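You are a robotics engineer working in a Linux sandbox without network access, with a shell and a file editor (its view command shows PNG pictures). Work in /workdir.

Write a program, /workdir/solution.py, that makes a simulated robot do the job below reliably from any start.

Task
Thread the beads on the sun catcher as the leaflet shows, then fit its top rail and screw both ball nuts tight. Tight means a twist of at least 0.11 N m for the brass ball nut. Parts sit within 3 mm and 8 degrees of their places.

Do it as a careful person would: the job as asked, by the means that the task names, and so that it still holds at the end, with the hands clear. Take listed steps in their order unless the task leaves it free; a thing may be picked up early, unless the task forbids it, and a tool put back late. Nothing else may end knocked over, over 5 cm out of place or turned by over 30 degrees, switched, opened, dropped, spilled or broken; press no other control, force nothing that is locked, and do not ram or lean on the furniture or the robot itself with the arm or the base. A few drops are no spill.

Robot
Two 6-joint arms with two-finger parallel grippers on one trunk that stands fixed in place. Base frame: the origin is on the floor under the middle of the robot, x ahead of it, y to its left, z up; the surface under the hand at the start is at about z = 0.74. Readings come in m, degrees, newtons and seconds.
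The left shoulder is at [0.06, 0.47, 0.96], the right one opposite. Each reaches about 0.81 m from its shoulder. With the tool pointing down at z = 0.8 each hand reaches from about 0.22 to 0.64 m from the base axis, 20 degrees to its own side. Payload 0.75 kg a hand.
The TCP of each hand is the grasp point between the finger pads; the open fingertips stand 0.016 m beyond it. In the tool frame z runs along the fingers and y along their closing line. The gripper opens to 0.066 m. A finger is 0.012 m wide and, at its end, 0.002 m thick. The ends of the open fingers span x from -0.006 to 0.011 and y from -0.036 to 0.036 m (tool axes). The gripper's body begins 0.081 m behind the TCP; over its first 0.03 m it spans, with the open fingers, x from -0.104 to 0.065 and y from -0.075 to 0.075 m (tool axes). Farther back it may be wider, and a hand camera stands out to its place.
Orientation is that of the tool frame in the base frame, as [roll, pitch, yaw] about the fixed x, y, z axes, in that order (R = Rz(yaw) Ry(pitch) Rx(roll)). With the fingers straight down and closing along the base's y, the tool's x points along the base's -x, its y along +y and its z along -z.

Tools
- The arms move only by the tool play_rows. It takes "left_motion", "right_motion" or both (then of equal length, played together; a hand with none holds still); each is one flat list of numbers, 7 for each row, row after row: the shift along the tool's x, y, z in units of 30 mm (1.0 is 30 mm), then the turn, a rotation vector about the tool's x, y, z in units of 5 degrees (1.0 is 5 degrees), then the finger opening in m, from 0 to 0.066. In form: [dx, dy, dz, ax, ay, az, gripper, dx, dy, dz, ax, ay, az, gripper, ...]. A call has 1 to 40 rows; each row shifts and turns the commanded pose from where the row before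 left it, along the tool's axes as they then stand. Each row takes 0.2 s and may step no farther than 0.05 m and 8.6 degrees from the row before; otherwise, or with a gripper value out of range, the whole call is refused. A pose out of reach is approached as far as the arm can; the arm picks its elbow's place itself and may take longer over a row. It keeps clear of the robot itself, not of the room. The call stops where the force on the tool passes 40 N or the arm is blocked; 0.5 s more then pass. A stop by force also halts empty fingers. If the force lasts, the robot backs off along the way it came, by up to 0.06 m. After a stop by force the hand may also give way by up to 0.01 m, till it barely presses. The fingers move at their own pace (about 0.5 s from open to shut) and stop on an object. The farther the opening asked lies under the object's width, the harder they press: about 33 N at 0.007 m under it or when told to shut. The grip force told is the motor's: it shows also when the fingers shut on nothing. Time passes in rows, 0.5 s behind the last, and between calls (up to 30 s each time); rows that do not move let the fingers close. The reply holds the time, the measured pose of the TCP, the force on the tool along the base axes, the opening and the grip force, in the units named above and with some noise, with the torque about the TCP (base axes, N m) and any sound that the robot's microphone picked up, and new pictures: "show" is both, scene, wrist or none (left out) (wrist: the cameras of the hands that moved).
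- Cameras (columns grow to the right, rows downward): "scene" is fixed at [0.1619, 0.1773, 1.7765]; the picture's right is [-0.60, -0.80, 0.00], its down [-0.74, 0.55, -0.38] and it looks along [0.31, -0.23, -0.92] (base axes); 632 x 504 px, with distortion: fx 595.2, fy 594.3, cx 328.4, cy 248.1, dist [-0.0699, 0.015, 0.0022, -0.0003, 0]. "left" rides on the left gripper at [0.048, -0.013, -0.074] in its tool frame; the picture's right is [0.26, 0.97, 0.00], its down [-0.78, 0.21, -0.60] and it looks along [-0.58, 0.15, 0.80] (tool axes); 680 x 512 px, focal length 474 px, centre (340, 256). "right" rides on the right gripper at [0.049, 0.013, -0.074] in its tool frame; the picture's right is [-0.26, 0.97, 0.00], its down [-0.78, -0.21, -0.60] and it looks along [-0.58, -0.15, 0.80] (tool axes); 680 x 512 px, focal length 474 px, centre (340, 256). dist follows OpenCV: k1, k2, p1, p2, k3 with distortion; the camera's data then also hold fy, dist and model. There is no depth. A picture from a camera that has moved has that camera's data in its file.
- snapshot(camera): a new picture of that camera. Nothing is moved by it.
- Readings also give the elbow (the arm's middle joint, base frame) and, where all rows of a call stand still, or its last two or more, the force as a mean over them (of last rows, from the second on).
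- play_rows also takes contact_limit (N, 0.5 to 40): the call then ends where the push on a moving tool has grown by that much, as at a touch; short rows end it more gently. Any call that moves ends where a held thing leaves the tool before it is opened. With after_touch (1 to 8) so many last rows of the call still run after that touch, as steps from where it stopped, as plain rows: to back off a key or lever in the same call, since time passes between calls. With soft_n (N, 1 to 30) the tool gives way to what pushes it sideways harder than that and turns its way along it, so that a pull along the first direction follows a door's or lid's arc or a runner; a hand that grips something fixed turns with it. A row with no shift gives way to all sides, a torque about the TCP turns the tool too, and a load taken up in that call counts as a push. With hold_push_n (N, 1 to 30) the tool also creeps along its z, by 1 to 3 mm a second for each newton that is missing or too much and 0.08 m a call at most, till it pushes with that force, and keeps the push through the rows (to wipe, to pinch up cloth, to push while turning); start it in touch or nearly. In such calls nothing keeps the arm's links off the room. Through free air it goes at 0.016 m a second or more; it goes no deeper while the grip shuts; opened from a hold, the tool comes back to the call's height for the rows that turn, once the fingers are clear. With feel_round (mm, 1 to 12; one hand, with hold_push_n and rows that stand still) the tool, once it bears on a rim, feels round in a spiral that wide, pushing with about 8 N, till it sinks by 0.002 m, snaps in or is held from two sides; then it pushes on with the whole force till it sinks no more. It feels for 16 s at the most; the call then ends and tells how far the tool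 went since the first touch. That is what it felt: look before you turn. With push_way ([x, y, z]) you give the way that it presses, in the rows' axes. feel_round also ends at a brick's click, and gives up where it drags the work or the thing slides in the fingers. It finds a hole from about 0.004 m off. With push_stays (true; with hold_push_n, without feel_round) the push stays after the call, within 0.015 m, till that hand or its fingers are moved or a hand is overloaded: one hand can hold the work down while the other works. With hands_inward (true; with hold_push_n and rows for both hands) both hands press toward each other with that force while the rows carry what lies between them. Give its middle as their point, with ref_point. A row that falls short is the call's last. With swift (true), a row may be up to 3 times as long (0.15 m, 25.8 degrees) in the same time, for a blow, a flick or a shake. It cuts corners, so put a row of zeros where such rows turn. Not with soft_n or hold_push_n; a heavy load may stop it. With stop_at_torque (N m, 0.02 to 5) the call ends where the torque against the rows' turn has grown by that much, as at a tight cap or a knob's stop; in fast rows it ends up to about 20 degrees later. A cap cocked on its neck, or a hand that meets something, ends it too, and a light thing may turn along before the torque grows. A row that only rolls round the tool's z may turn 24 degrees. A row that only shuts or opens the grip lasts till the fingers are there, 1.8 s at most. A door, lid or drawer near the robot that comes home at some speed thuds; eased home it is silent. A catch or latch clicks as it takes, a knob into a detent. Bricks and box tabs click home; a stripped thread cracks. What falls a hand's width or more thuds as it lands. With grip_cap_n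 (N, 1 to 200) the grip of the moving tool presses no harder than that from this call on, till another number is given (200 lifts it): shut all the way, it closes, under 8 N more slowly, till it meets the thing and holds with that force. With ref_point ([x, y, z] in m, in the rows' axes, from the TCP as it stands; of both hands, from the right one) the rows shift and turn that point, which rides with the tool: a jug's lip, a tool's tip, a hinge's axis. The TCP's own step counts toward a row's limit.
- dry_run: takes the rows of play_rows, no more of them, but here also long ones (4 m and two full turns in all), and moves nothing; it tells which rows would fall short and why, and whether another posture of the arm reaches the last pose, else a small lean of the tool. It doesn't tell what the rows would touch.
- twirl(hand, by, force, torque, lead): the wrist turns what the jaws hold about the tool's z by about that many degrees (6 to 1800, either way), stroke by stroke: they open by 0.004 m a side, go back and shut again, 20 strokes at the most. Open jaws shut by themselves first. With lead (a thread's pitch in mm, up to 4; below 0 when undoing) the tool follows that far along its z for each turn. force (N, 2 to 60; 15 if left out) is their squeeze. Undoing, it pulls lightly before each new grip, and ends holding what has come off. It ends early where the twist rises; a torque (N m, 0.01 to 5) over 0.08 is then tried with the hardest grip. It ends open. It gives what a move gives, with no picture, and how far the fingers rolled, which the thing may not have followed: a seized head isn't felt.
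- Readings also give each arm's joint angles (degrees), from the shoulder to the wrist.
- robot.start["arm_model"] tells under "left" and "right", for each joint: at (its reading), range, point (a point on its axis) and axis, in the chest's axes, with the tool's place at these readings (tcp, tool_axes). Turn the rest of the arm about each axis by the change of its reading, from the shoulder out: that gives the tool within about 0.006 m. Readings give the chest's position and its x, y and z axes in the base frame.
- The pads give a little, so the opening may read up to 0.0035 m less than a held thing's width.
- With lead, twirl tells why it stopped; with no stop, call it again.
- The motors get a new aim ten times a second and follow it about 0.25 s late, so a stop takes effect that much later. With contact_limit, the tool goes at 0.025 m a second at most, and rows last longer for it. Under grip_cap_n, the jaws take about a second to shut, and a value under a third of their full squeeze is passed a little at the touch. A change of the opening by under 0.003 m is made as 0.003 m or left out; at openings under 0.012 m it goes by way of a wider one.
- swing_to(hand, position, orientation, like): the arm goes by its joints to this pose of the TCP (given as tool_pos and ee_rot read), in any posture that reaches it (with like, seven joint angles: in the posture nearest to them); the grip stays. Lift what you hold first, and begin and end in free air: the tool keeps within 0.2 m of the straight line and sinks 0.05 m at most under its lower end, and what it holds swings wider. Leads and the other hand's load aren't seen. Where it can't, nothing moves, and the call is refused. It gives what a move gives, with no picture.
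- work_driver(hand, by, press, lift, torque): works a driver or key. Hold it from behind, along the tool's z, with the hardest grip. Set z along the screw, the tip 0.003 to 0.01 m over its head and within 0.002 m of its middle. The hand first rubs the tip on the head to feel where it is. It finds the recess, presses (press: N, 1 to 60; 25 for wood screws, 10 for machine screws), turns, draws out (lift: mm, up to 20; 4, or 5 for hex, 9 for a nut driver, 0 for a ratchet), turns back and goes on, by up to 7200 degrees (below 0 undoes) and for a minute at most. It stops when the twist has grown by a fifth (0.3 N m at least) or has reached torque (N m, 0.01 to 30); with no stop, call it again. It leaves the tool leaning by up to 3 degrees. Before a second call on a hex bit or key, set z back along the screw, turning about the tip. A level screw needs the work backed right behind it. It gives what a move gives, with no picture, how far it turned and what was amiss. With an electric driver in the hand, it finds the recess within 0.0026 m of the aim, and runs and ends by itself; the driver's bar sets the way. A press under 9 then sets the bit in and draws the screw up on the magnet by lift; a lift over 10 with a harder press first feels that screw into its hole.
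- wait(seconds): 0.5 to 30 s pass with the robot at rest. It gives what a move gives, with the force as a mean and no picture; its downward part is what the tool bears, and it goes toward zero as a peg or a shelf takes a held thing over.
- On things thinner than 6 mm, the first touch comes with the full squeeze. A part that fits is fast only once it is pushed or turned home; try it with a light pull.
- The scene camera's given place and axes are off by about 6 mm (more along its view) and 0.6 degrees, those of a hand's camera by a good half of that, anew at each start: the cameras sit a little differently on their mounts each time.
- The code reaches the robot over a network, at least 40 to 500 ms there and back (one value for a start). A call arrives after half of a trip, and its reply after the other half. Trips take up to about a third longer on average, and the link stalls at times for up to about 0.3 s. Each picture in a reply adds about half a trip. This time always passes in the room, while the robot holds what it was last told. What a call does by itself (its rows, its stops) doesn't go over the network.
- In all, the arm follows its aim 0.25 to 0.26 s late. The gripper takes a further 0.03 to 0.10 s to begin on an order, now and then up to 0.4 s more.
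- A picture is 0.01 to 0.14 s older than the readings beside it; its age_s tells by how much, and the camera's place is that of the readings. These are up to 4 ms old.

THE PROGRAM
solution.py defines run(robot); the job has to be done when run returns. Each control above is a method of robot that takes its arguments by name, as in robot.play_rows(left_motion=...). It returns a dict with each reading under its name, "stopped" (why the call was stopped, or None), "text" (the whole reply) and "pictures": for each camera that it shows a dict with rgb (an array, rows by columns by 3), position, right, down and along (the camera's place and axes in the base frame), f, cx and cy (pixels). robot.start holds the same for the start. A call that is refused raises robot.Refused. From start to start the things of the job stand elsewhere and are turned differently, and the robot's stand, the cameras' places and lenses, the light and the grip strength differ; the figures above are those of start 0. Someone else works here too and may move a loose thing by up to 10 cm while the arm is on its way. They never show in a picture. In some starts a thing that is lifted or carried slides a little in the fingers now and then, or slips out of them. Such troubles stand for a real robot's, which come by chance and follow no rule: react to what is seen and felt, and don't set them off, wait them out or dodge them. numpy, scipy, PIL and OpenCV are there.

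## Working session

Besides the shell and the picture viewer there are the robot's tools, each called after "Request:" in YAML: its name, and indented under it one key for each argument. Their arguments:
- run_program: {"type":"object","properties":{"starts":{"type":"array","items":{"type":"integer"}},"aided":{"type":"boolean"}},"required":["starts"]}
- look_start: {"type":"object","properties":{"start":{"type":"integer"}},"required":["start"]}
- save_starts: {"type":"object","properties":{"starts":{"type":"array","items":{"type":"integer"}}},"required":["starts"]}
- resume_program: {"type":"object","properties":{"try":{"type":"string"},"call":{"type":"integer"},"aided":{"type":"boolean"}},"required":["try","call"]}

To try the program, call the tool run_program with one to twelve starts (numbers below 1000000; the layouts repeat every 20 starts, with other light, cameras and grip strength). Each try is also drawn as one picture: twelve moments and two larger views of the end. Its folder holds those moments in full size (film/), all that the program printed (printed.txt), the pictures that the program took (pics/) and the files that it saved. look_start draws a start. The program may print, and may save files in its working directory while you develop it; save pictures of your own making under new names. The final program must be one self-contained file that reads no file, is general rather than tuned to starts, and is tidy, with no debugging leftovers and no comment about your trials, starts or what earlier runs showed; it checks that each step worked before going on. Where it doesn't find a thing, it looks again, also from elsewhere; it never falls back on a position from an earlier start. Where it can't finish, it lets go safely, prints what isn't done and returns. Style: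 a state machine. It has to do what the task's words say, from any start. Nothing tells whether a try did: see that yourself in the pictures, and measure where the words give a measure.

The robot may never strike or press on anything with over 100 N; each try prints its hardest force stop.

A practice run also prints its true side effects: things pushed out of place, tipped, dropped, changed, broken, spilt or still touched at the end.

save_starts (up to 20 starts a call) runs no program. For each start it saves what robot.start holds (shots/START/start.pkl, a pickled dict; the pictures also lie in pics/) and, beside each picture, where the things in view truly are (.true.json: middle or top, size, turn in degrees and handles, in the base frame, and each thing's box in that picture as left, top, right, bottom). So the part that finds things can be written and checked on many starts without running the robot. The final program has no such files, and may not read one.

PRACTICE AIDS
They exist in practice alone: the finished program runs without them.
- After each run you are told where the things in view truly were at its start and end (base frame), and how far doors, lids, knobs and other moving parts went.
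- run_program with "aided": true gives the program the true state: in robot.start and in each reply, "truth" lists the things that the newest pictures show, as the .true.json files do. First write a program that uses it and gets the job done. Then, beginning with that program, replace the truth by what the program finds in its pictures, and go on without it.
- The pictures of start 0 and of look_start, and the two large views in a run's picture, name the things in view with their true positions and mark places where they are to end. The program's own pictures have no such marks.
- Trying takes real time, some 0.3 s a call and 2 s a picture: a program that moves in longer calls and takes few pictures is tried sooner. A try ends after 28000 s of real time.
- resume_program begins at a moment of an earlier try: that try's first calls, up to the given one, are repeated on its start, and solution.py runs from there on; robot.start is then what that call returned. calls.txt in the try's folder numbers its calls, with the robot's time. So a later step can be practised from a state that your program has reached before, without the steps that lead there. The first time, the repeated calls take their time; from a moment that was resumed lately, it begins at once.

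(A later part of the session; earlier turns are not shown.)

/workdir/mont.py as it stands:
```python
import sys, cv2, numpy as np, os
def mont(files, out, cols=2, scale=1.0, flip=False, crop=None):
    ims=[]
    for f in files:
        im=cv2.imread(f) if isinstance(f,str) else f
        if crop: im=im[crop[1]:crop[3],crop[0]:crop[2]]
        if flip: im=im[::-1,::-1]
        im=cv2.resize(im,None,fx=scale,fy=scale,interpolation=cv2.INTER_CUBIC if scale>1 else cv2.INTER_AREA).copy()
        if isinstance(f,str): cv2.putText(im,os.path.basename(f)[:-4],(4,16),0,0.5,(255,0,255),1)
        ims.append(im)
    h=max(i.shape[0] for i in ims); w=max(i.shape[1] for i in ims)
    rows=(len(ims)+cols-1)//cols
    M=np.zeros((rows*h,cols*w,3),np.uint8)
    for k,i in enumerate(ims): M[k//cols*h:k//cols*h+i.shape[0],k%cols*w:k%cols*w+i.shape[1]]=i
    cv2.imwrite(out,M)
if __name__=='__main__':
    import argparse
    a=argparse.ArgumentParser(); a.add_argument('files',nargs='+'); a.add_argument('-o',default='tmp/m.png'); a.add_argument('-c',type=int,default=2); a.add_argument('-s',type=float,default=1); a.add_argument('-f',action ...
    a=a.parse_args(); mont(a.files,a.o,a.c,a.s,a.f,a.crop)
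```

View /workdir/tmp/m.png

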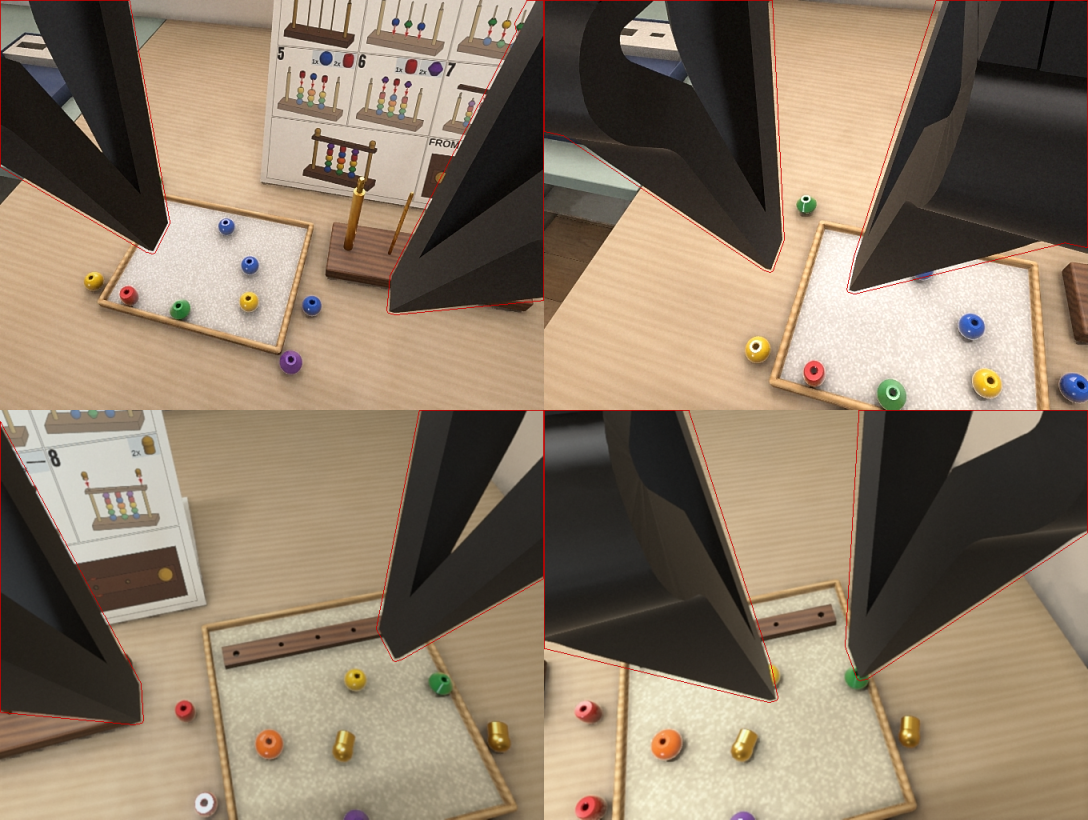

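```bash
cd /workdir; ls; ls src; cat src/a_geometry.py src/b_shapes.py
```

```text
base.py
cal0.py
err.py
err2.py
fing.py
geo.py
lib.py
mont.py
pics
runs
shots
solution.py
src
start0
t1.py
tips.py
tmp
vis0.py
a_geometry.py
b_shapes.py
c_vision.py
d_arm.py
"""Assembles the bead sun catcher: beads, top rail and both ball nuts.

Both arms first calibrate themselves on the sun catcher's frame. From then on
every part is located by fitting its outline to the hand cameras' pictures, on
the table and again in the fingers. A state machine (class Job) does the steps
of the leaflet in order and checks each one before it goes on.

Lengths are in metres unless marked MM, angles in degrees.
"""
from collections import namedtuple

import cv2
import numpy as np
from scipy.spatial.transform import Rotation

MM = 1e-3
UP = np.array([0.0, 0.0, 1.0])
TABLE = 0.74
FELT = TABLE + 5 * MM

# The leaflet's layers from the bottom up, as colours on the three rods.
PATTERN = (("blue", "green", "blue"),
           ("green", "yellow", "green"),
           ("yellow", "orange", "yellow"),
           ("red", "blue", "red"),
           ("purple", "red", "purple"))


class Trouble(Exception):
    """A step did not work as expected."""


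# ---------------------------------------------------------------- geometry

def turn_y(angle):
    c, s = np.cos(np.radians(angle)), np.sin(np.radians(angle))
    return np.array([[c, 0, s], [0, 1, 0], [-s, 0, c]])


def turn_z(angle):
    c, s = np.cos(np.radians(angle)), np.sin(np.radians(angle))
    return np.array([[c, -s, 0], [s, c, 0], [0, 0, 1]])


def turn(vector):
    return cv2.Rodrigues(np.radians(np.asarray(vector, float)))[0]


def turn_of(matrix):
    return Rotation.from_matrix(matrix).as_rotvec(degrees=True)


def unit(vector):
    return vector / max(np.linalg.norm(vector), 1e-12)


def length(vector):
    return np.linalg.norm(vector, axis=-1)


def angle_between(a, b):
    return np.degrees(np.arccos(np.clip(unit(a) @ unit(b), -1, 1)))


def heading(vector):
    return np.degrees(np.arctan2(vector[1], vector[0]))


def wrap(angle, period=360):
    return (angle + period / 2) % period - period / 2


def swing(a, b):
    """The least turn that takes direction a to direction b."""
    axis = np.cross(a, b)
    if length(axis) < 1e-9:
        axis = np.cross(a, [0.6, 0.8, 0.0])
    return turn(unit(axis) * angle_between(a, b))


def pointing(azimuth, tilt=0.0):
    """Tool axes with the fingers down, then raised by tilt toward azimuth."""
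    return turn_z(azimuth) @ turn_y(-tilt) @ np.diag([-1.0, 1.0, -1.0])


class Pose(namedtuple("Pose", "p R")):
    """A place p and axes R (as columns)."""

    def out(self, points):
        return np.asarray(points) @ self.R.T + self.p

    def into(self, points):
        return (np.asarray(points) - self.p) @ self.R

    def __matmul__(self, other):
        return Pose(self.out(other.p), self.R @ other.R)

    def inverse(self):
        return Pose(-self.p @ self.R, self.R.T)

    def shifted(self, by):
        return Pose(self.p + by, self.R)

    def backed(self, distance):
        return self.shifted(-self.R[:, 2] * distance)

    def nudged(self, step):
        """Turned by step[:3] about its own origin and shifted by step[3:] mm."""
        return Pose(self.p + step[3:] * MM, turn(step[:3]) @ self.R)

    def step_to(self, other):
        return np.r_[turn_of(other.R @ self.R.T), (other.p - self.p) / MM]

    @property
    def axis(self):
        return self.R[:, 2]


def upright(point, yaw=0.0):
    return Pose(np.array(point, float), turn_z(yaw))


def spread(turns, shifts, axes=np.eye(3)):
    """Covariance of a pose step from deviations (degrees, mm) along axes."""
    basis = np.kron(np.eye(2), axes)
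    return basis @ np.diag(np.r_[np.broadcast_to(turns, 3), np.broadcast_to(shifts, 3)] ** 2.0) @ basis.T


class Linkage:
    """Closed-form kinematics of one arm."""

    UPPER = np.array([0.0595, 0.0, 0.3])
    FORE = 0.3
    HAND = 0.1998

    def __init__(self, model, chest):
        self.shoulder = np.array(model["point"][1]) + chest
        self.sense = np.sign(model["axis"][0][2])

    def forward(self, q):
        R = turn_z(self.sense * q[0]) @ turn_y(q[1])
        p = self.shoulder + R @ self.UPPER
        R = R @ turn_y(q[2])
        p = p + R[:, 2] * self.FORE
        R = R @ turn_z(self.sense * q[3]) @ turn_y(q[4]) @ turn_z(self.sense * q[5])
        return Pose(p + R[:, 2] * self.HAND, R)

    def inverse(self, pose):
        """Joint angles for a pose; beyond reach, those of the stretched arm."""
        wrist = pose.p - pose.axis * self.HAND - self.shoulder
        upper = length(self.UPPER)
        crank = np.arctan2(self.UPPER[0], self.UPPER[2])
        cosine = (wrist @ wrist - upper ** 2 - self.FORE ** 2) / (2 * upper * self.FORE)
        bend = np.arccos(np.clip(cosine, -1, 1))
        lean = (np.arctan2(np.hypot(wrist[0], wrist[1]), wrist[2]) - crank
                - np.arctan2(self.FORE * np.sin(bend), upper + self.FORE * np.cos(bend)))
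        waist, lean, elbow = heading(wrist), np.degrees(lean), np.degrees(bend + crank)
        M = (turn_z(waist) @ turn_y(lean + elbow)).T @ pose.R
        return np.array([self.sense * waist, lean, elbow, self.sense * heading(M[:, 2]),
                         angle_between(M[:, 2], UP), self.sense * heading([-M[2, 0], M[2, 1]])])


# ------------------------------------------------------------------ shapes

# A convex piece of a thing. tone: the mix of R, G, B that is higher on it than around it.
# hides: it covers other outlines. facing: it is a flat mark seen only from that side.
# trust: outlines count only above this z.
Solid = namedtuple("Solid", "points tone hides facing trust", defaults=(True, None, -1.0))

TONES = {"brass": (0.3, 0.7, -1.25), "walnut": (0.45, -1.1, 0.0), "dark": (-0.4, -0.4, -0.2),
         "blue": (-1.0, 0.0, 1.0), "green": (-1.0, 1.2, -0.2), "purple": (0.2, -1.2, 1.0),
         "red": (1.0, -1.15, 0.0), "orange": (1.0, -0.6, -0.6), "yellow": (0.5, 0.5, -1.2)}


def lathe(profile, x=0.0, count=32):
    """Points of a body turned about z from (radius, z) pairs in mm."""
    a = np.arange(count) * 2 * np.pi / count
    return np.vstack([np.c_[x + r * np.cos(a), r * np.sin(a), np.full(count, z)] for r, z in profile]) * MM


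def slab(size, middle_z, rounding):
    """Points of a box with rounded edges, from measures in mm."""
    a, e = np.meshgrid(*[np.linspace(0, np.pi / 2, 4)] * 2)
    corner = np.c_[(np.cos(e) * np.cos(a)).ravel(), (np.cos(e) * np.sin(a)).ravel(), np.sin(e).ravel()]
    corner = corner * rounding + np.array(size) / 2 - rounding
    signs = [(x, y, z) for x in (1, -1) for y in (1, -1) for z in (1, -1)]
    return (np.vstack([corner * s for s in signs]) + [0, 0, middle_z]) * MM


# The frame, in mm from the middle of its underside; x runs along its row of rods.
BASE = (220, 70, 22)
RODS, ROD_TOP = (-40, 0, 40), 132.2
POSTS, SHOULDER, STUD_TOP = (-88, 88), 124.7, 143.3
FRAME = ([Solid(slab(BASE, 11, 3.6), TONES["walnut"], False, None, 8 * MM)]
         + [Solid(lathe([(1.74, 22), (1.74, ROD_TOP - 2.2), (1.06, ROD_TOP)], x, 16), TONES["brass"]) for x in RODS]
         + [Solid(lathe([(5.16, 22), (5.16, SHOULDER)], x), TONES["brass"]) for x in POSTS]
         + [Solid(lathe([(2.8, SHOULDER), (2.8, STUD_TOP - 1.45), (1.73, STUD_TOP)], x), TONES["brass"])
            for x in POSTS])


def finger_shape(opening, back=-14.0):
    """Both fingers in the tool's axes, from their tips to z = back (mm)."""
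    tip = np.array([[x, y, 15.8] for x in (-1.34, 8.65) for y in (-0.06, 1.52)])
    root = np.array([[x, y, -14.0] for x in (-11.0, 14.2) for y in (2.4, 15.9)])
    root = tip + (root - tip) * (15.8 - back) / 29.8
    points = np.vstack([tip, root]) * MM + [0, opening / 2, 0]
    return [Solid(points * [1, side, 1], TONES["dark"], True, None, -8 * MM) for side in (1, -1)]
```

```bash
cd /workdir; cat src/c_vision.py
```

```text
# ------------------------------------------------------------------ vision

class View:
    """One picture of a hand camera, with the camera's and the tool's pose."""

    def __init__(self, arm, picture):
        self.arm, self.joints, self.opening = arm, arm.joints, arm.opening
        self.rgb = np.ascontiguousarray(picture["rgb"])
        self.image = self.rgb.astype(np.float32)
        self.size = np.array(self.rgb.shape[1::-1])
        self.focal = picture["f"]
        self.centre = np.array([picture["cx"], picture["cy"]]) - 0.5
        self.locate()

    def locate(self):
        """Takes the poses from the arm's calibration as it now stands."""
        self.tool = self.arm.tool_at(self.joints)
        self.camera = self.tool @ self.arm.mount()
        self.blocked = np.zeros(self.rgb.shape[:2], np.uint8)
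        for finger in finger_shape(self.opening, -52):
            self.block(self.tool.out(finger.points))
        for side in (1, -1):
            knuckle = slab((50, 50, 20), -52, 0) + [-2 * MM, side * (self.opening / 2 + 31 * MM), 0]
            self.block(self.tool.out(knuckle))

    def block(self, points, margin=2):
        """Marks the picture of a convex body as hidden."""
        hull = cv2.convexHull(np.clip(self.project(points), -5000, 5000).astype(np.float32)).round().astype(np.int32)
        cv2.fillConvexPoly(self.blocked, hull, 1)
        cv2.polylines(self.blocked, [hull], True, 1, 2 * margin + 1)

    def project(self, points):
        local = self.camera.into(points)
        return local[..., :2] / np.maximum(local[..., 2:], 2 * MM) * self.focal + self.centre

    def ray(self, pixel):
        return unit(self.camera.R @ np.r_[(np.asarray(pixel) - self.centre) / self.focal, 1.0])

    def on_level(self, pixel, z):
        ray = self.ray(pixel)
        return self.camera.p + ray * (z - self.camera.p[2]) / min(ray[2], -1e-3)

    def sample(self, layer, pixels):
        """A layer's values at an array of pixels."""
        shape = pixels.shape[:-1]
        grid = pixels.reshape(-1, shape[-1], 2).astype(np.float32)
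        values = cv2.remap(layer, grid, None, cv2.INTER_LINEAR, borderMode=cv2.BORDER_REPLICATE)
        return values.reshape(shape + layer.shape[2:])

    def shows(self, pixels):
        """Which pixels lie in the picture and aren't hidden."""
        inside = np.all((pixels > 2) & (pixels < self.size - 3), axis=-1)
        at = np.clip(pixels.round(), 0, self.size - 1).astype(int)
        return inside & (self.blocked[at[..., 1], at[..., 0]] == 0)


Outline = namedtuple("Outline", "points pixels normals piece")
Fit = namedtuple("Fit", "pose info found expected")


def outline_of(view, shape, pose, gap):
    """Samples, gap pixels apart, of the edges that a shape should show in a view."""
    eye = pose.into(view.camera.p)
    parts, hulls = [], {}
    for index, solid in enumerate(shape):
        if solid.facing is not None and unit(eye - solid.points.mean(axis=0)) @ solid.facing < 0.25:
            continue
        points = solid.points
        depth = view.camera.into(pose.out(points))[:, 2]
        if depth.max() < 20 * MM:
            continue
        if depth.min() < 10 * MM:
            near, far = depth < 10 * MM, np.argmax(depth)
            share = (10 * MM - depth[near]) / (depth[far] - depth[near])
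            points = points.copy()
            points[near] += (points[far] - points[near]) * share[:, None]
            depth = np.maximum(depth, 10 * MM)
        pixels = view.project(pose.out(points))
        corners = cv2.convexHull(pixels.astype(np.float32), returnPoints=False)[:, 0]
        following = np.roll(corners, -1)
        sides = pixels[following] - pixels[corners]
        spans = np.maximum(length(sides), 1e-9)
        normals = np.c_[sides[:, 1], -sides[:, 0]] / spans[:, None]
        if solid.hides:
            hulls[index] = normals, np.sum(pixels[corners] * normals, axis=1)
        run = np.r_[0, np.cumsum(spans)]
        marks = np.arange(gap / 2, run[-1], gap)
        k = np.searchsorted(run, marks) - 1
        share = (marks - run[k]) / spans[k]
        a, b = corners[k], following[k]
        deep = share * depth[a] / (share * depth[a] + (1 - share) * depth[b])
        spots = points[a] + (points[b] - points[a]) * deep[:, None]
        rows = np.c_[spots, pixels[a] + sides[k] * share[:, None], normals[k], np.full(len(k), index)]
        parts.append(rows[spots[:, 2] > solid.trust])
    rows = np.vstack(parts) if parts else np.zeros((0, 8))
    rows = rows[view.shows(rows[:, 3:5])]
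    marks = np.array([solid.facing is not None for solid in shape])
    for index, (normals, offsets) in hulls.items():
        outside = np.max(rows[:, 3:5] @ normals.T - offsets, axis=1) > 2.5
        rows = rows[outside | (rows[:, 7] == index) | marks[rows[:, 7].astype(int)]]
    return Outline(rows[:, :3], rows[:, 3:5], rows[:, 5:7], rows[:, 7].astype(int))


def find_edges(view, shape, outline, reach):
    """The best edge within reach pixels of each sample, and its weight."""
    steps = np.arange(-reach - 3, reach + 3.01, 0.5)
    along = outline.normals[:, ::-1] * [-1, 1]
    line = outline.pixels[:, None] + outline.normals[:, None] * steps[:, None]
    colours = sum(view.sample(view.image, line + along[:, None] * side) for side in (-1.2, 0, 1.2)) / 3
    tones = np.array([solid.tone for solid in shape])[outline.piece]
    kernel = np.array([[0.35, 0.8, 1, 0.7, 0, -0.7, -1, -0.8, -0.35]]) / 2.85
    fall = cv2.filter2D(np.einsum("nsc,nc->ns", colours, tones), -1, kernel)[:, 5:-5]
    steps = steps[5:-5]
    best = np.argmax(fall[:, 1:-1] * np.exp(-0.5 * (steps[1:-1] / reach) ** 2), axis=1) + 1
    before, peak, after = (fall[np.arange(len(best)), best + k] for k in (-1, 0, 1))
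    offset = steps[best] + 0.25 * np.clip((before - after) / np.minimum(before - 2 * peak + after, -1e-6), -1, 1)
    edges = outline.pixels + outline.normals * offset[:, None]
    good = (peak >= before) & (peak >= after) & (peak > 8) & view.shows(edges)
    return edges, good * np.clip(peak / 30, 0, 1)


def fit_shape(views, shape, prior, covariance, reaches=(10, 6, 4, 2.5, 2.5), start=None, gap=4.0):
    """Fits a shape's pose to the edges in some views, given a prior pose and its covariance.

    found and expected count, per piece, the samples that met an edge and those in view.
    """
    stiffness = np.zeros((7, 7))
    stiffness[:6, :6], stiffness[6, 6] = np.linalg.inv(covariance), 1 / 0.3 ** 2
    step = np.r_[prior.step_to(start) if start else np.zeros(6), 0.0]
    info = np.zeros((7, 7))
    found, expected = np.zeros((2, len(shape)))
    for reach in reaches:
        matches = []
        for view in views:
            outline = outline_of(view, shape, prior.nudged(step[:6]), gap)
            if len(outline.piece):
                matches.append((view, outline, *find_edges(view, shape, outline, reach)))
        for round_ in range(4):
            pose = prior.nudged(step[:6])
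            scale = max(0.7, reach / (1.5 + 1.3 * round_))
            info, pull = np.zeros((7, 7)), np.zeros(7)
            found, expected = np.zeros((2, len(shape)))
            for view, outline, edges, weights in matches:
                points = pose.out(outline.points)
                local = view.camera.into(points)
                miss = np.sum((view.project(points) - edges) * outline.normals, axis=1) + step[6]
                slope = np.c_[outline.normals, -np.sum(outline.normals * local[:, :2], axis=1) / local[:, 2]]
                slope = slope * (view.focal / local[:, 2:]) @ view.camera.R.T
                rates = np.c_[np.radians(np.cross(points - pose.p, slope)), slope * MM, np.ones(len(miss))]
                weight = weights / (1 + (miss / scale) ** 2) ** 2 / (1.5 * scale) ** 2
                info += rates.T @ (rates * weight[:, None])
                pull += rates.T @ (weight * miss)
                found += np.bincount(outline.piece, (weights > 0) & (abs(miss) < 1.3), len(shape))
                expected += np.bincount(outline.piece, minlength=len(shape))
            step -= np.linalg.solve(info + stiffness, pull + stiffness @ step)
    info = info[:6, :6] - np.outer(info[:6, 6], info[6, :6]) / (info[6, 6] + stiffness[6, 6])
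    return Fit(prior.nudged(step[:6]), info, found, expected)


def support(fit, pieces=slice(None), least=12):
    """The share of a fit's visible outline that lies on edges."""
    return fit.found[pieces].sum() / max(fit.expected[pieces].sum(), least)


def level_grid(x_range, y_range, z, cell):
    x, y = np.meshgrid(np.arange(*x_range, cell), np.arange(*y_range, cell), indexing="ij")
    return np.stack([x, y, np.full_like(x, z)], axis=-1)


def box_kernel(size, yaw, cell, extent):
    """A picture of a rectangle of this size (m), turned by yaw, with soft edges."""
    n = int(extent / cell)
    offsets = level_grid((-n, n + 1), (-n, n + 1), 0.0, 1.0) * cell @ turn_z(yaw)
    depth = np.min(np.array(size) / 2 - abs(offsets[..., :2]), axis=-1)
    return np.clip(depth / cell + 0.5, 0, 1).astype(np.float32)


def walnut_boxes(view, size, z, count):
    """The likeliest poses of a walnut rectangle of this size that lies at height z."""
    cell = min(size[1] / 7, 5 * MM)
    grid = level_grid((0.12, 0.8), (-0.65, 0.35), z, cell)
    pixels = view.project(grid)
    r, g, b = np.moveaxis(view.sample(cv2.GaussianBlur(view.image, (0, 0), 1.2), pixels) + 1, -1, 0)
    walnut = (g > 0.5 * r) & (g < 0.8 * r) & (b > 0.6 * g) & (b < g) & (r > 40)
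    evidence = (np.where(walnut, 1, -1) * view.shows(pixels)).astype(np.float32)
    yaws = np.arange(-90, 90, 4)
    rim = 0.4 * size[1]
    scores = []
    for yaw in yaws:
        inner = box_kernel(size, yaw, cell, size[0] * 0.65)
        band = box_kernel(np.add(size, 2 * rim), yaw, cell, size[0] * 0.65) - inner
        scores.append(cv2.filter2D(evidence, -1, inner / inner.sum() - 0.6 * band / band.sum()))
    scores = np.array(scores)
    poses = []
    for _ in range(count):
        k, i, j = np.unravel_index(np.argmax(scores), scores.shape)
        if scores[k, i, j] < 0.55:
            break
        poses.append(upright(grid[i, j], yaws[k]))
        scores[:, length(grid - grid[i, j]) < 0.04] = 0
    return poses
```

```bash
cd /workdir; cat src/d_arm.py; cat lib.py; cat t1.py
```

```text
# -------------------------------------------------------------------- arms

class Link:
    """The robot and its newest reply."""

    def __init__(self, robot):
        self.robot, self.reply = robot, robot.start

    def call(self, control, **arguments):
        try:
            self.reply = getattr(self.robot, control)(**arguments)
        except self.robot.Refused as refusal:
            raise Trouble(f"{control} was refused: {refusal}") from refusal
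        return self.reply


class Arm:
    """One arm, moved and read in true coordinates.

    errors holds what separates the readings from the truth: six joint offsets,
    the shoulder's shift, and the camera's turn and shift on its mount.
    """

    ERROR_SPREAD = np.array([1.0, 0.4, 0.4, 2.5, 2.5, 2.0, 6, 6, 3, 0.5, 0.5, 0.5, 4, 4, 4])
    LOW = np.array([-110, -35, 33, -120, 14, -171])
    HIGH = np.array([110, 68, 150, 120, 121, 171])
    WIDE = 0.066

    def __init__(self, link, side):
        self.link, self.side = link, side
        start = link.reply
        self.linkage = Linkage(start["arm_model"][side], np.array(start["chest position"]))
        self.errors = np.zeros(15)
        self.command, self.grip = self.reading, self.WIDE
        picture = start["pictures"][side]
        axes = Rotation.from_matrix(np.c_[picture["right"], picture["down"], picture["along"]]).as_matrix()
        self.given_mount = self.reading.inverse() @ Pose(np.array(picture["position"]), axes)
        # How far each joint rests from its command after turning forward (row 0) or back (row 1).
        self.lag = np.array([[-0.2, 0.4, 0.1, -0.1, 0.0, -0.3], [0.2, 1.5, 1.1, 0.1, 0.2, 0.3]])

    def read(self, name):
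        return self.link.reply[f"{self.side}_{name}"]

    @property
    def reading(self):
        return Pose(np.array(self.read("tool_pos")), Rotation.from_euler("xyz", self.read("ee_rot"), True).as_matrix())

    @property
    def joints(self):
        return self.linkage.inverse(self.reading)

    @property
    def opening(self):
        return self.read("opening")

    @property
    def tool(self):
        return self.tool_at(self.joints)

    def tool_at(self, joints):
        return self.linkage.forward(joints + self.errors[:6]).shifted(self.errors[6:9] * MM)

    def joints_for(self, pose):
        return self.linkage.inverse(pose.shifted(-self.errors[6:9] * MM)) - self.errors[:6]

    def mount(self):
        return self.given_mount.nudged(self.errors[9:])

    def ease(self, pose):
        """How many degrees the nearest joint keeps from its limit; below 0 out of reach."""
        q = self.joints_for(pose)
        return min(np.min(q - self.LOW), np.min(self.HIGH - q))

    def bearing(self, point):
        return heading(point - self.linkage.shoulder)

    def aimed_at(self, point, azimuth, tilt, distance):
        """The tool pose from which the camera has a point in the clear part of its picture."""
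        axes, mount = pointing(azimuth, tilt), self.mount()
        return Pose(point - axes @ (mount.p + unit(np.array([-0.46, 0, 0.89])) * distance), axes)

    def way(self, a, b, step):
        """Joint angles along the straight way from pose a to pose b."""
        qa, qb = self.joints_for(a), self.joints_for(b)
        twist = turn_of(b.R @ a.R.T)
        by_joints = length(twist) > 25
        angle = max(length(twist), by_joints * np.max(abs(qb - qa)[3:]))
        count = int(np.ceil(max(length(b.p - a.p) / step, angle / min(7.0, 700 * step), 1e-6)))
        way = []
        for share in np.arange(1, count + 1) / count:
            between = qa + (qb - qa) * share
            axes = self.tool_at(between).R if by_joints else turn(twist * share) @ a.R
            q = self.joints_for(Pose(a.p + (b.p - a.p) * share, axes))
            way.append(q if q[2] > min(qa[2], qb[2], 26) - 1 else between)
        return way

    def rows_to(self, command):
        """Rows from the commanded pose to a new one."""
        twist = turn_of(self.command.R.T @ command.R)
        shift = command.p - self.command.p
        count = int(max(length(shift) / 0.049, length(twist) / 8.5)) + 1
        rows = [[*(shift / count @ self.command.R @ turn(twist * k / count) / 0.03), *(twist / count / 5), self.grip]
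                for k in range(count)]
        self.command = command
        return rows

    def still(self, count):
        return [[0.0] * 6 + [self.grip]] * count

    def play(self, rows, **options):
        """Plays rows; returns why they stopped short, or None."""
        for first in range(0, len(rows), 40):
            motion = [float(value) for row in rows[first:first + 40] for value in row]
            reply = self.link.call("play_rows", **{f"{self.side}_motion": motion}, **options)
            short = any("out of reach" in name for name in reply)
            if reply["stopped"] or short:
                self.command = self.reading
                return reply["stopped"] or "out of reach"
        return None

    def move(self, *poses, step=0.035, rest=1, grip=None, **options):
        """Goes straight from pose to pose, leading each joint by its friction lag.

        Returns why the motion stopped short, or None.
        """
        self.grip = self.grip if grip is None else grip
        here = self.tool
        previous = self.joints
        lag = previous - self.linkage.inverse(self.command)
        travel, rows = np.zeros(6), []
        for pose in poses:
            for q in self.way(here, pose, step):
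                change = q - previous
                travel = np.where(change * travel > 0, travel, 0) + change
                expected = np.where(change > 0, self.lag[0], self.lag[1])
                lag += (expected - lag) * np.minimum(abs(change) / 0.2, 1)
                rows += self.rows_to(self.linkage.forward(q - lag))
                previous = q
            here = pose
            rows += self.still(rest if pose is poses[-1] else 1)
        stopped = self.play(rows, **options)
        if not stopped:
            self.learn_lag(travel)
        return stopped

    def learn_lag(self, travel):
        lag = self.joints - self.linkage.inverse(self.command)
        for joint in np.flatnonzero(abs(travel) > 0.25):
            row = int(travel[joint] < 0)
            self.lag[row, joint] += 0.5 * np.clip(lag[joint] - self.lag[row, joint], -0.8, 0.8)

    def go(self, *poses, **options):
        """A move that has to run to its end."""
        stopped = self.move(*poses, **options)
        if stopped:
            raise Trouble(f"the {self.side} arm stopped: {stopped}")

    def set_grip(self, opening, rest=3, **options):
        self.grip = opening
        return self.play(self.still(rest), **options)

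    def look(self):
        pictures = self.link.reply.get("pictures") or {}
        if self.side not in pictures:
            pictures = self.link.call("snapshot", camera=self.side)["pictures"]
        return View(self, pictures[self.side])


class Calibration:
    """A Kalman filter over both arms' errors and the frame's place (x, y in mm) and yaw."""

    PER_PICTURE = spread(0.06, 0.2)

    def __init__(self, arms):
        self.arms = arms
        self.place = np.array([450.0, -70.0, 0.0])
        self.reset()

    def reset(self):
        self.covariance = np.diag(np.r_[Arm.ERROR_SPREAD, Arm.ERROR_SPREAD, 20, 20, 5] ** 2)

    @property
    def frame(self):
        return upright([*self.place[:2] * MM, TABLE], self.place[2])

    def put_frame(self, pose, shift, yaw):
        """Takes the frame to be at a new pose, known to so many mm and degrees."""
        self.place = np.r_[pose.p[:2] / MM, self.place[2] + wrap(heading(pose.R[:, 0]) - self.place[2], 180)]
        self.covariance[30:], self.covariance[:, 30:] = 0, 0
        self.loosen_frame(shift, yaw)

    def loosen_frame(self, shift, yaw):
        self.covariance[30:, 30:] += np.diag(np.square([shift, shift, yaw]))

    def shift(self, change):
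        for index, arm in enumerate(self.arms):
            arm.errors = arm.errors + change[15 * index:15 * index + 15]
        self.place = self.place + change[30:]

    def absorb(self, view, shape, pose_of, accept, reaches, start=None):
        """Fits a shape whose pose follows from the state, and updates the state if accept(fit)."""
        def seen():
            return (view.arm.tool_at(view.joints) @ view.arm.mount()).inverse() @ pose_of()

        prior = view.camera @ seen()
        rates = np.zeros((6, 33))
        first = 15 * self.arms.index(view.arm)
        for index in [*range(first, first + 15), 30, 31, 32]:
            change = np.eye(33)[index] * 0.01
            self.shift(change)
            rates[:, index] = prior.step_to(view.camera @ seen()) / 0.01
            self.shift(-change)
        covariance = rates @ self.covariance @ rates.T + self.PER_PICTURE
        fit = fit_shape([view], shape, prior, covariance, reaches, start)
        if not accept(fit):
            return None
        stiffness = np.linalg.inv(covariance)
        gain = self.covariance @ rates.T
        self.shift(gain @ stiffness @ prior.step_to(fit.pose))
        self.covariance -= gain @ (stiffness - stiffness @ np.linalg.solve(stiffness + fit.info, stiffness)) @ gain.T
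        return fit

    def see_fingers(self, view):
        """Ties the camera's mount to the fingertips; returns whether they were found."""
        shape = finger_shape(view.opening)
        view.locate()
        view.blocked[:] = 0
        edges = cv2.GaussianBlur(view.image, (0, 0), 2.5) @ np.float32(TONES["dark"])
        outline = outline_of(view, shape, view.tool, 6)
        shifts = np.array([(x, y, z) for x in range(-12, 13, 2) for y in range(-12, 13, 2) for z in range(-12, 13, 3)])
        shifts = shifts * MM @ view.camera.R.T
        pixels = view.project(view.tool.out(outline.points) + shifts[:, None])
        contrast = view.sample(edges, pixels - 4 * outline.normals) - view.sample(edges, pixels + 4 * outline.normals)
        start = view.tool.shifted(shifts[np.argmax(np.minimum(contrast, 50).sum(axis=1))])
        fit = self.absorb(view, shape, lambda: view.arm.tool_at(view.joints),
                          lambda fit: min(support(fit, 0), support(fit, 1)) > 0.6, (10, 6, 4, 2.5, 2.5), start)
        view.locate()
        return fit is not None

    def see_frame(self, view, reaches=(10, 6, 4, 2.5, 2.5), least=50):
        """Updates the state from the frame's picture; returns whether it was found."""
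        def accept(fit):
            return support(fit, slice(1, None), least) > 0.55 and support(fit, least=least) > 0.55

        return self.absorb(view, FRAME, lambda: self.frame, accept, reaches) is not None

    def find_frame(self, view):
        """Searches a whole picture for the frame."""
        place, covariance = self.place, self.covariance.copy()
        for pose in walnut_boxes(view, np.array(BASE[:2]) * MM, TABLE + BASE[2] * MM, 3):
            self.put_frame(pose, 30, 8)
            if self.see_frame(view, (24, 16, 12, 8, 6, 4, 2.5, 2.5), 100):
                return True
            self.place, self.covariance = place, covariance.copy()
        return False
import glob, pickle, os, sys, time
for _f in sorted(glob.glob('/workdir/src/[a-z]_*.py')): exec(compile(open(_f).read(), _f, 'exec'))
from mont import mont
np.set_printoptions(suppress=True, linewidth=200, precision=2)
class FakeRobot:
    Refused = KeyError
    def __init__(self, start): self.start = start
def overlay(view, items, scale=2, crop=None):
    im = cv2.resize(view.rgb[..., ::-1], None, fx=scale, fy=scale, interpolation=cv2.INTER_CUBIC).copy()
    bl = cv2.resize(view.blocked, None, fx=scale, fy=scale, interpolation=cv2.INTER_NEAREST)
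    cv2.drawContours(im, cv2.findContours(bl, cv2.RETR_LIST, cv2.CHAIN_APPROX_NONE)[0], -1, (0, 0, 200), 1)
    for shape, pose in items:
        o = outline_of(view, shape, pose, 4)
        if not len(o.piece): continue
        e, w = find_edges(view, shape, o, 2.5)
        for u, ee, ww in zip(o.pixels, e, w):
            cv2.circle(im, tuple(int(v) for v in ((u + .5) * scale - .5) * 4), 5, (0, 255, 0) if ww > 0 and length(u - ee) < 1.3 else (255, 0, 255), -1, cv2.LINE_AA, 2)
    if crop is not None:
        (x, y), r = crop; x = int(np.clip(x, r, 680 - r)); y = int(np.clip(y, r, 512 - r))
        im = im[(y - r) * scale:(y + r) * scale, (x - r) * scale:(x + r) * scale]
    return im[::-1, ::-1]
from lib import *
ims=[]
for run in['004_start13','004_start8','004_start19']:
    L=pickle.load(open(f'runs/{run}/log.pkl','rb'))
    link=Link(FakeRobot(L[0]));arms=[Arm(link,'left'),Arm(link,'right')];cal=Calibration(arms)
    for arm in arms:
        link.reply=L[0];t=time.time();v=arm.look();print(run,arm.side,cal.see_fingers(v),arm.errors[9:],time.time()-t)
        if run=='004_start13':
            link.reply=[r for r in L if r['tag']=='fingers' and r['hand']==arm.side][2];ims+=[overlay(v,[],1),overlay(arm.look(),[],1)]
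        for k,r in enumerate([r for r in L if r['tag']=='frame' and r['hand']==arm.side]):
            link.reply=r;v=arm.look();t=time.time();before=v.camera
            ok=cal.find_frame(v) if k==0 else cal.see_frame(v,(16,10,6,4,2.5,2.5))
            v.locate()
            if k<9 or not ok: print('  ',k,ok,before.step_to(v.camera),cal.place,round(time.time()-t,2))
        print(arm.errors)
mont(ims,'tmp/m.png',2,.8)
```

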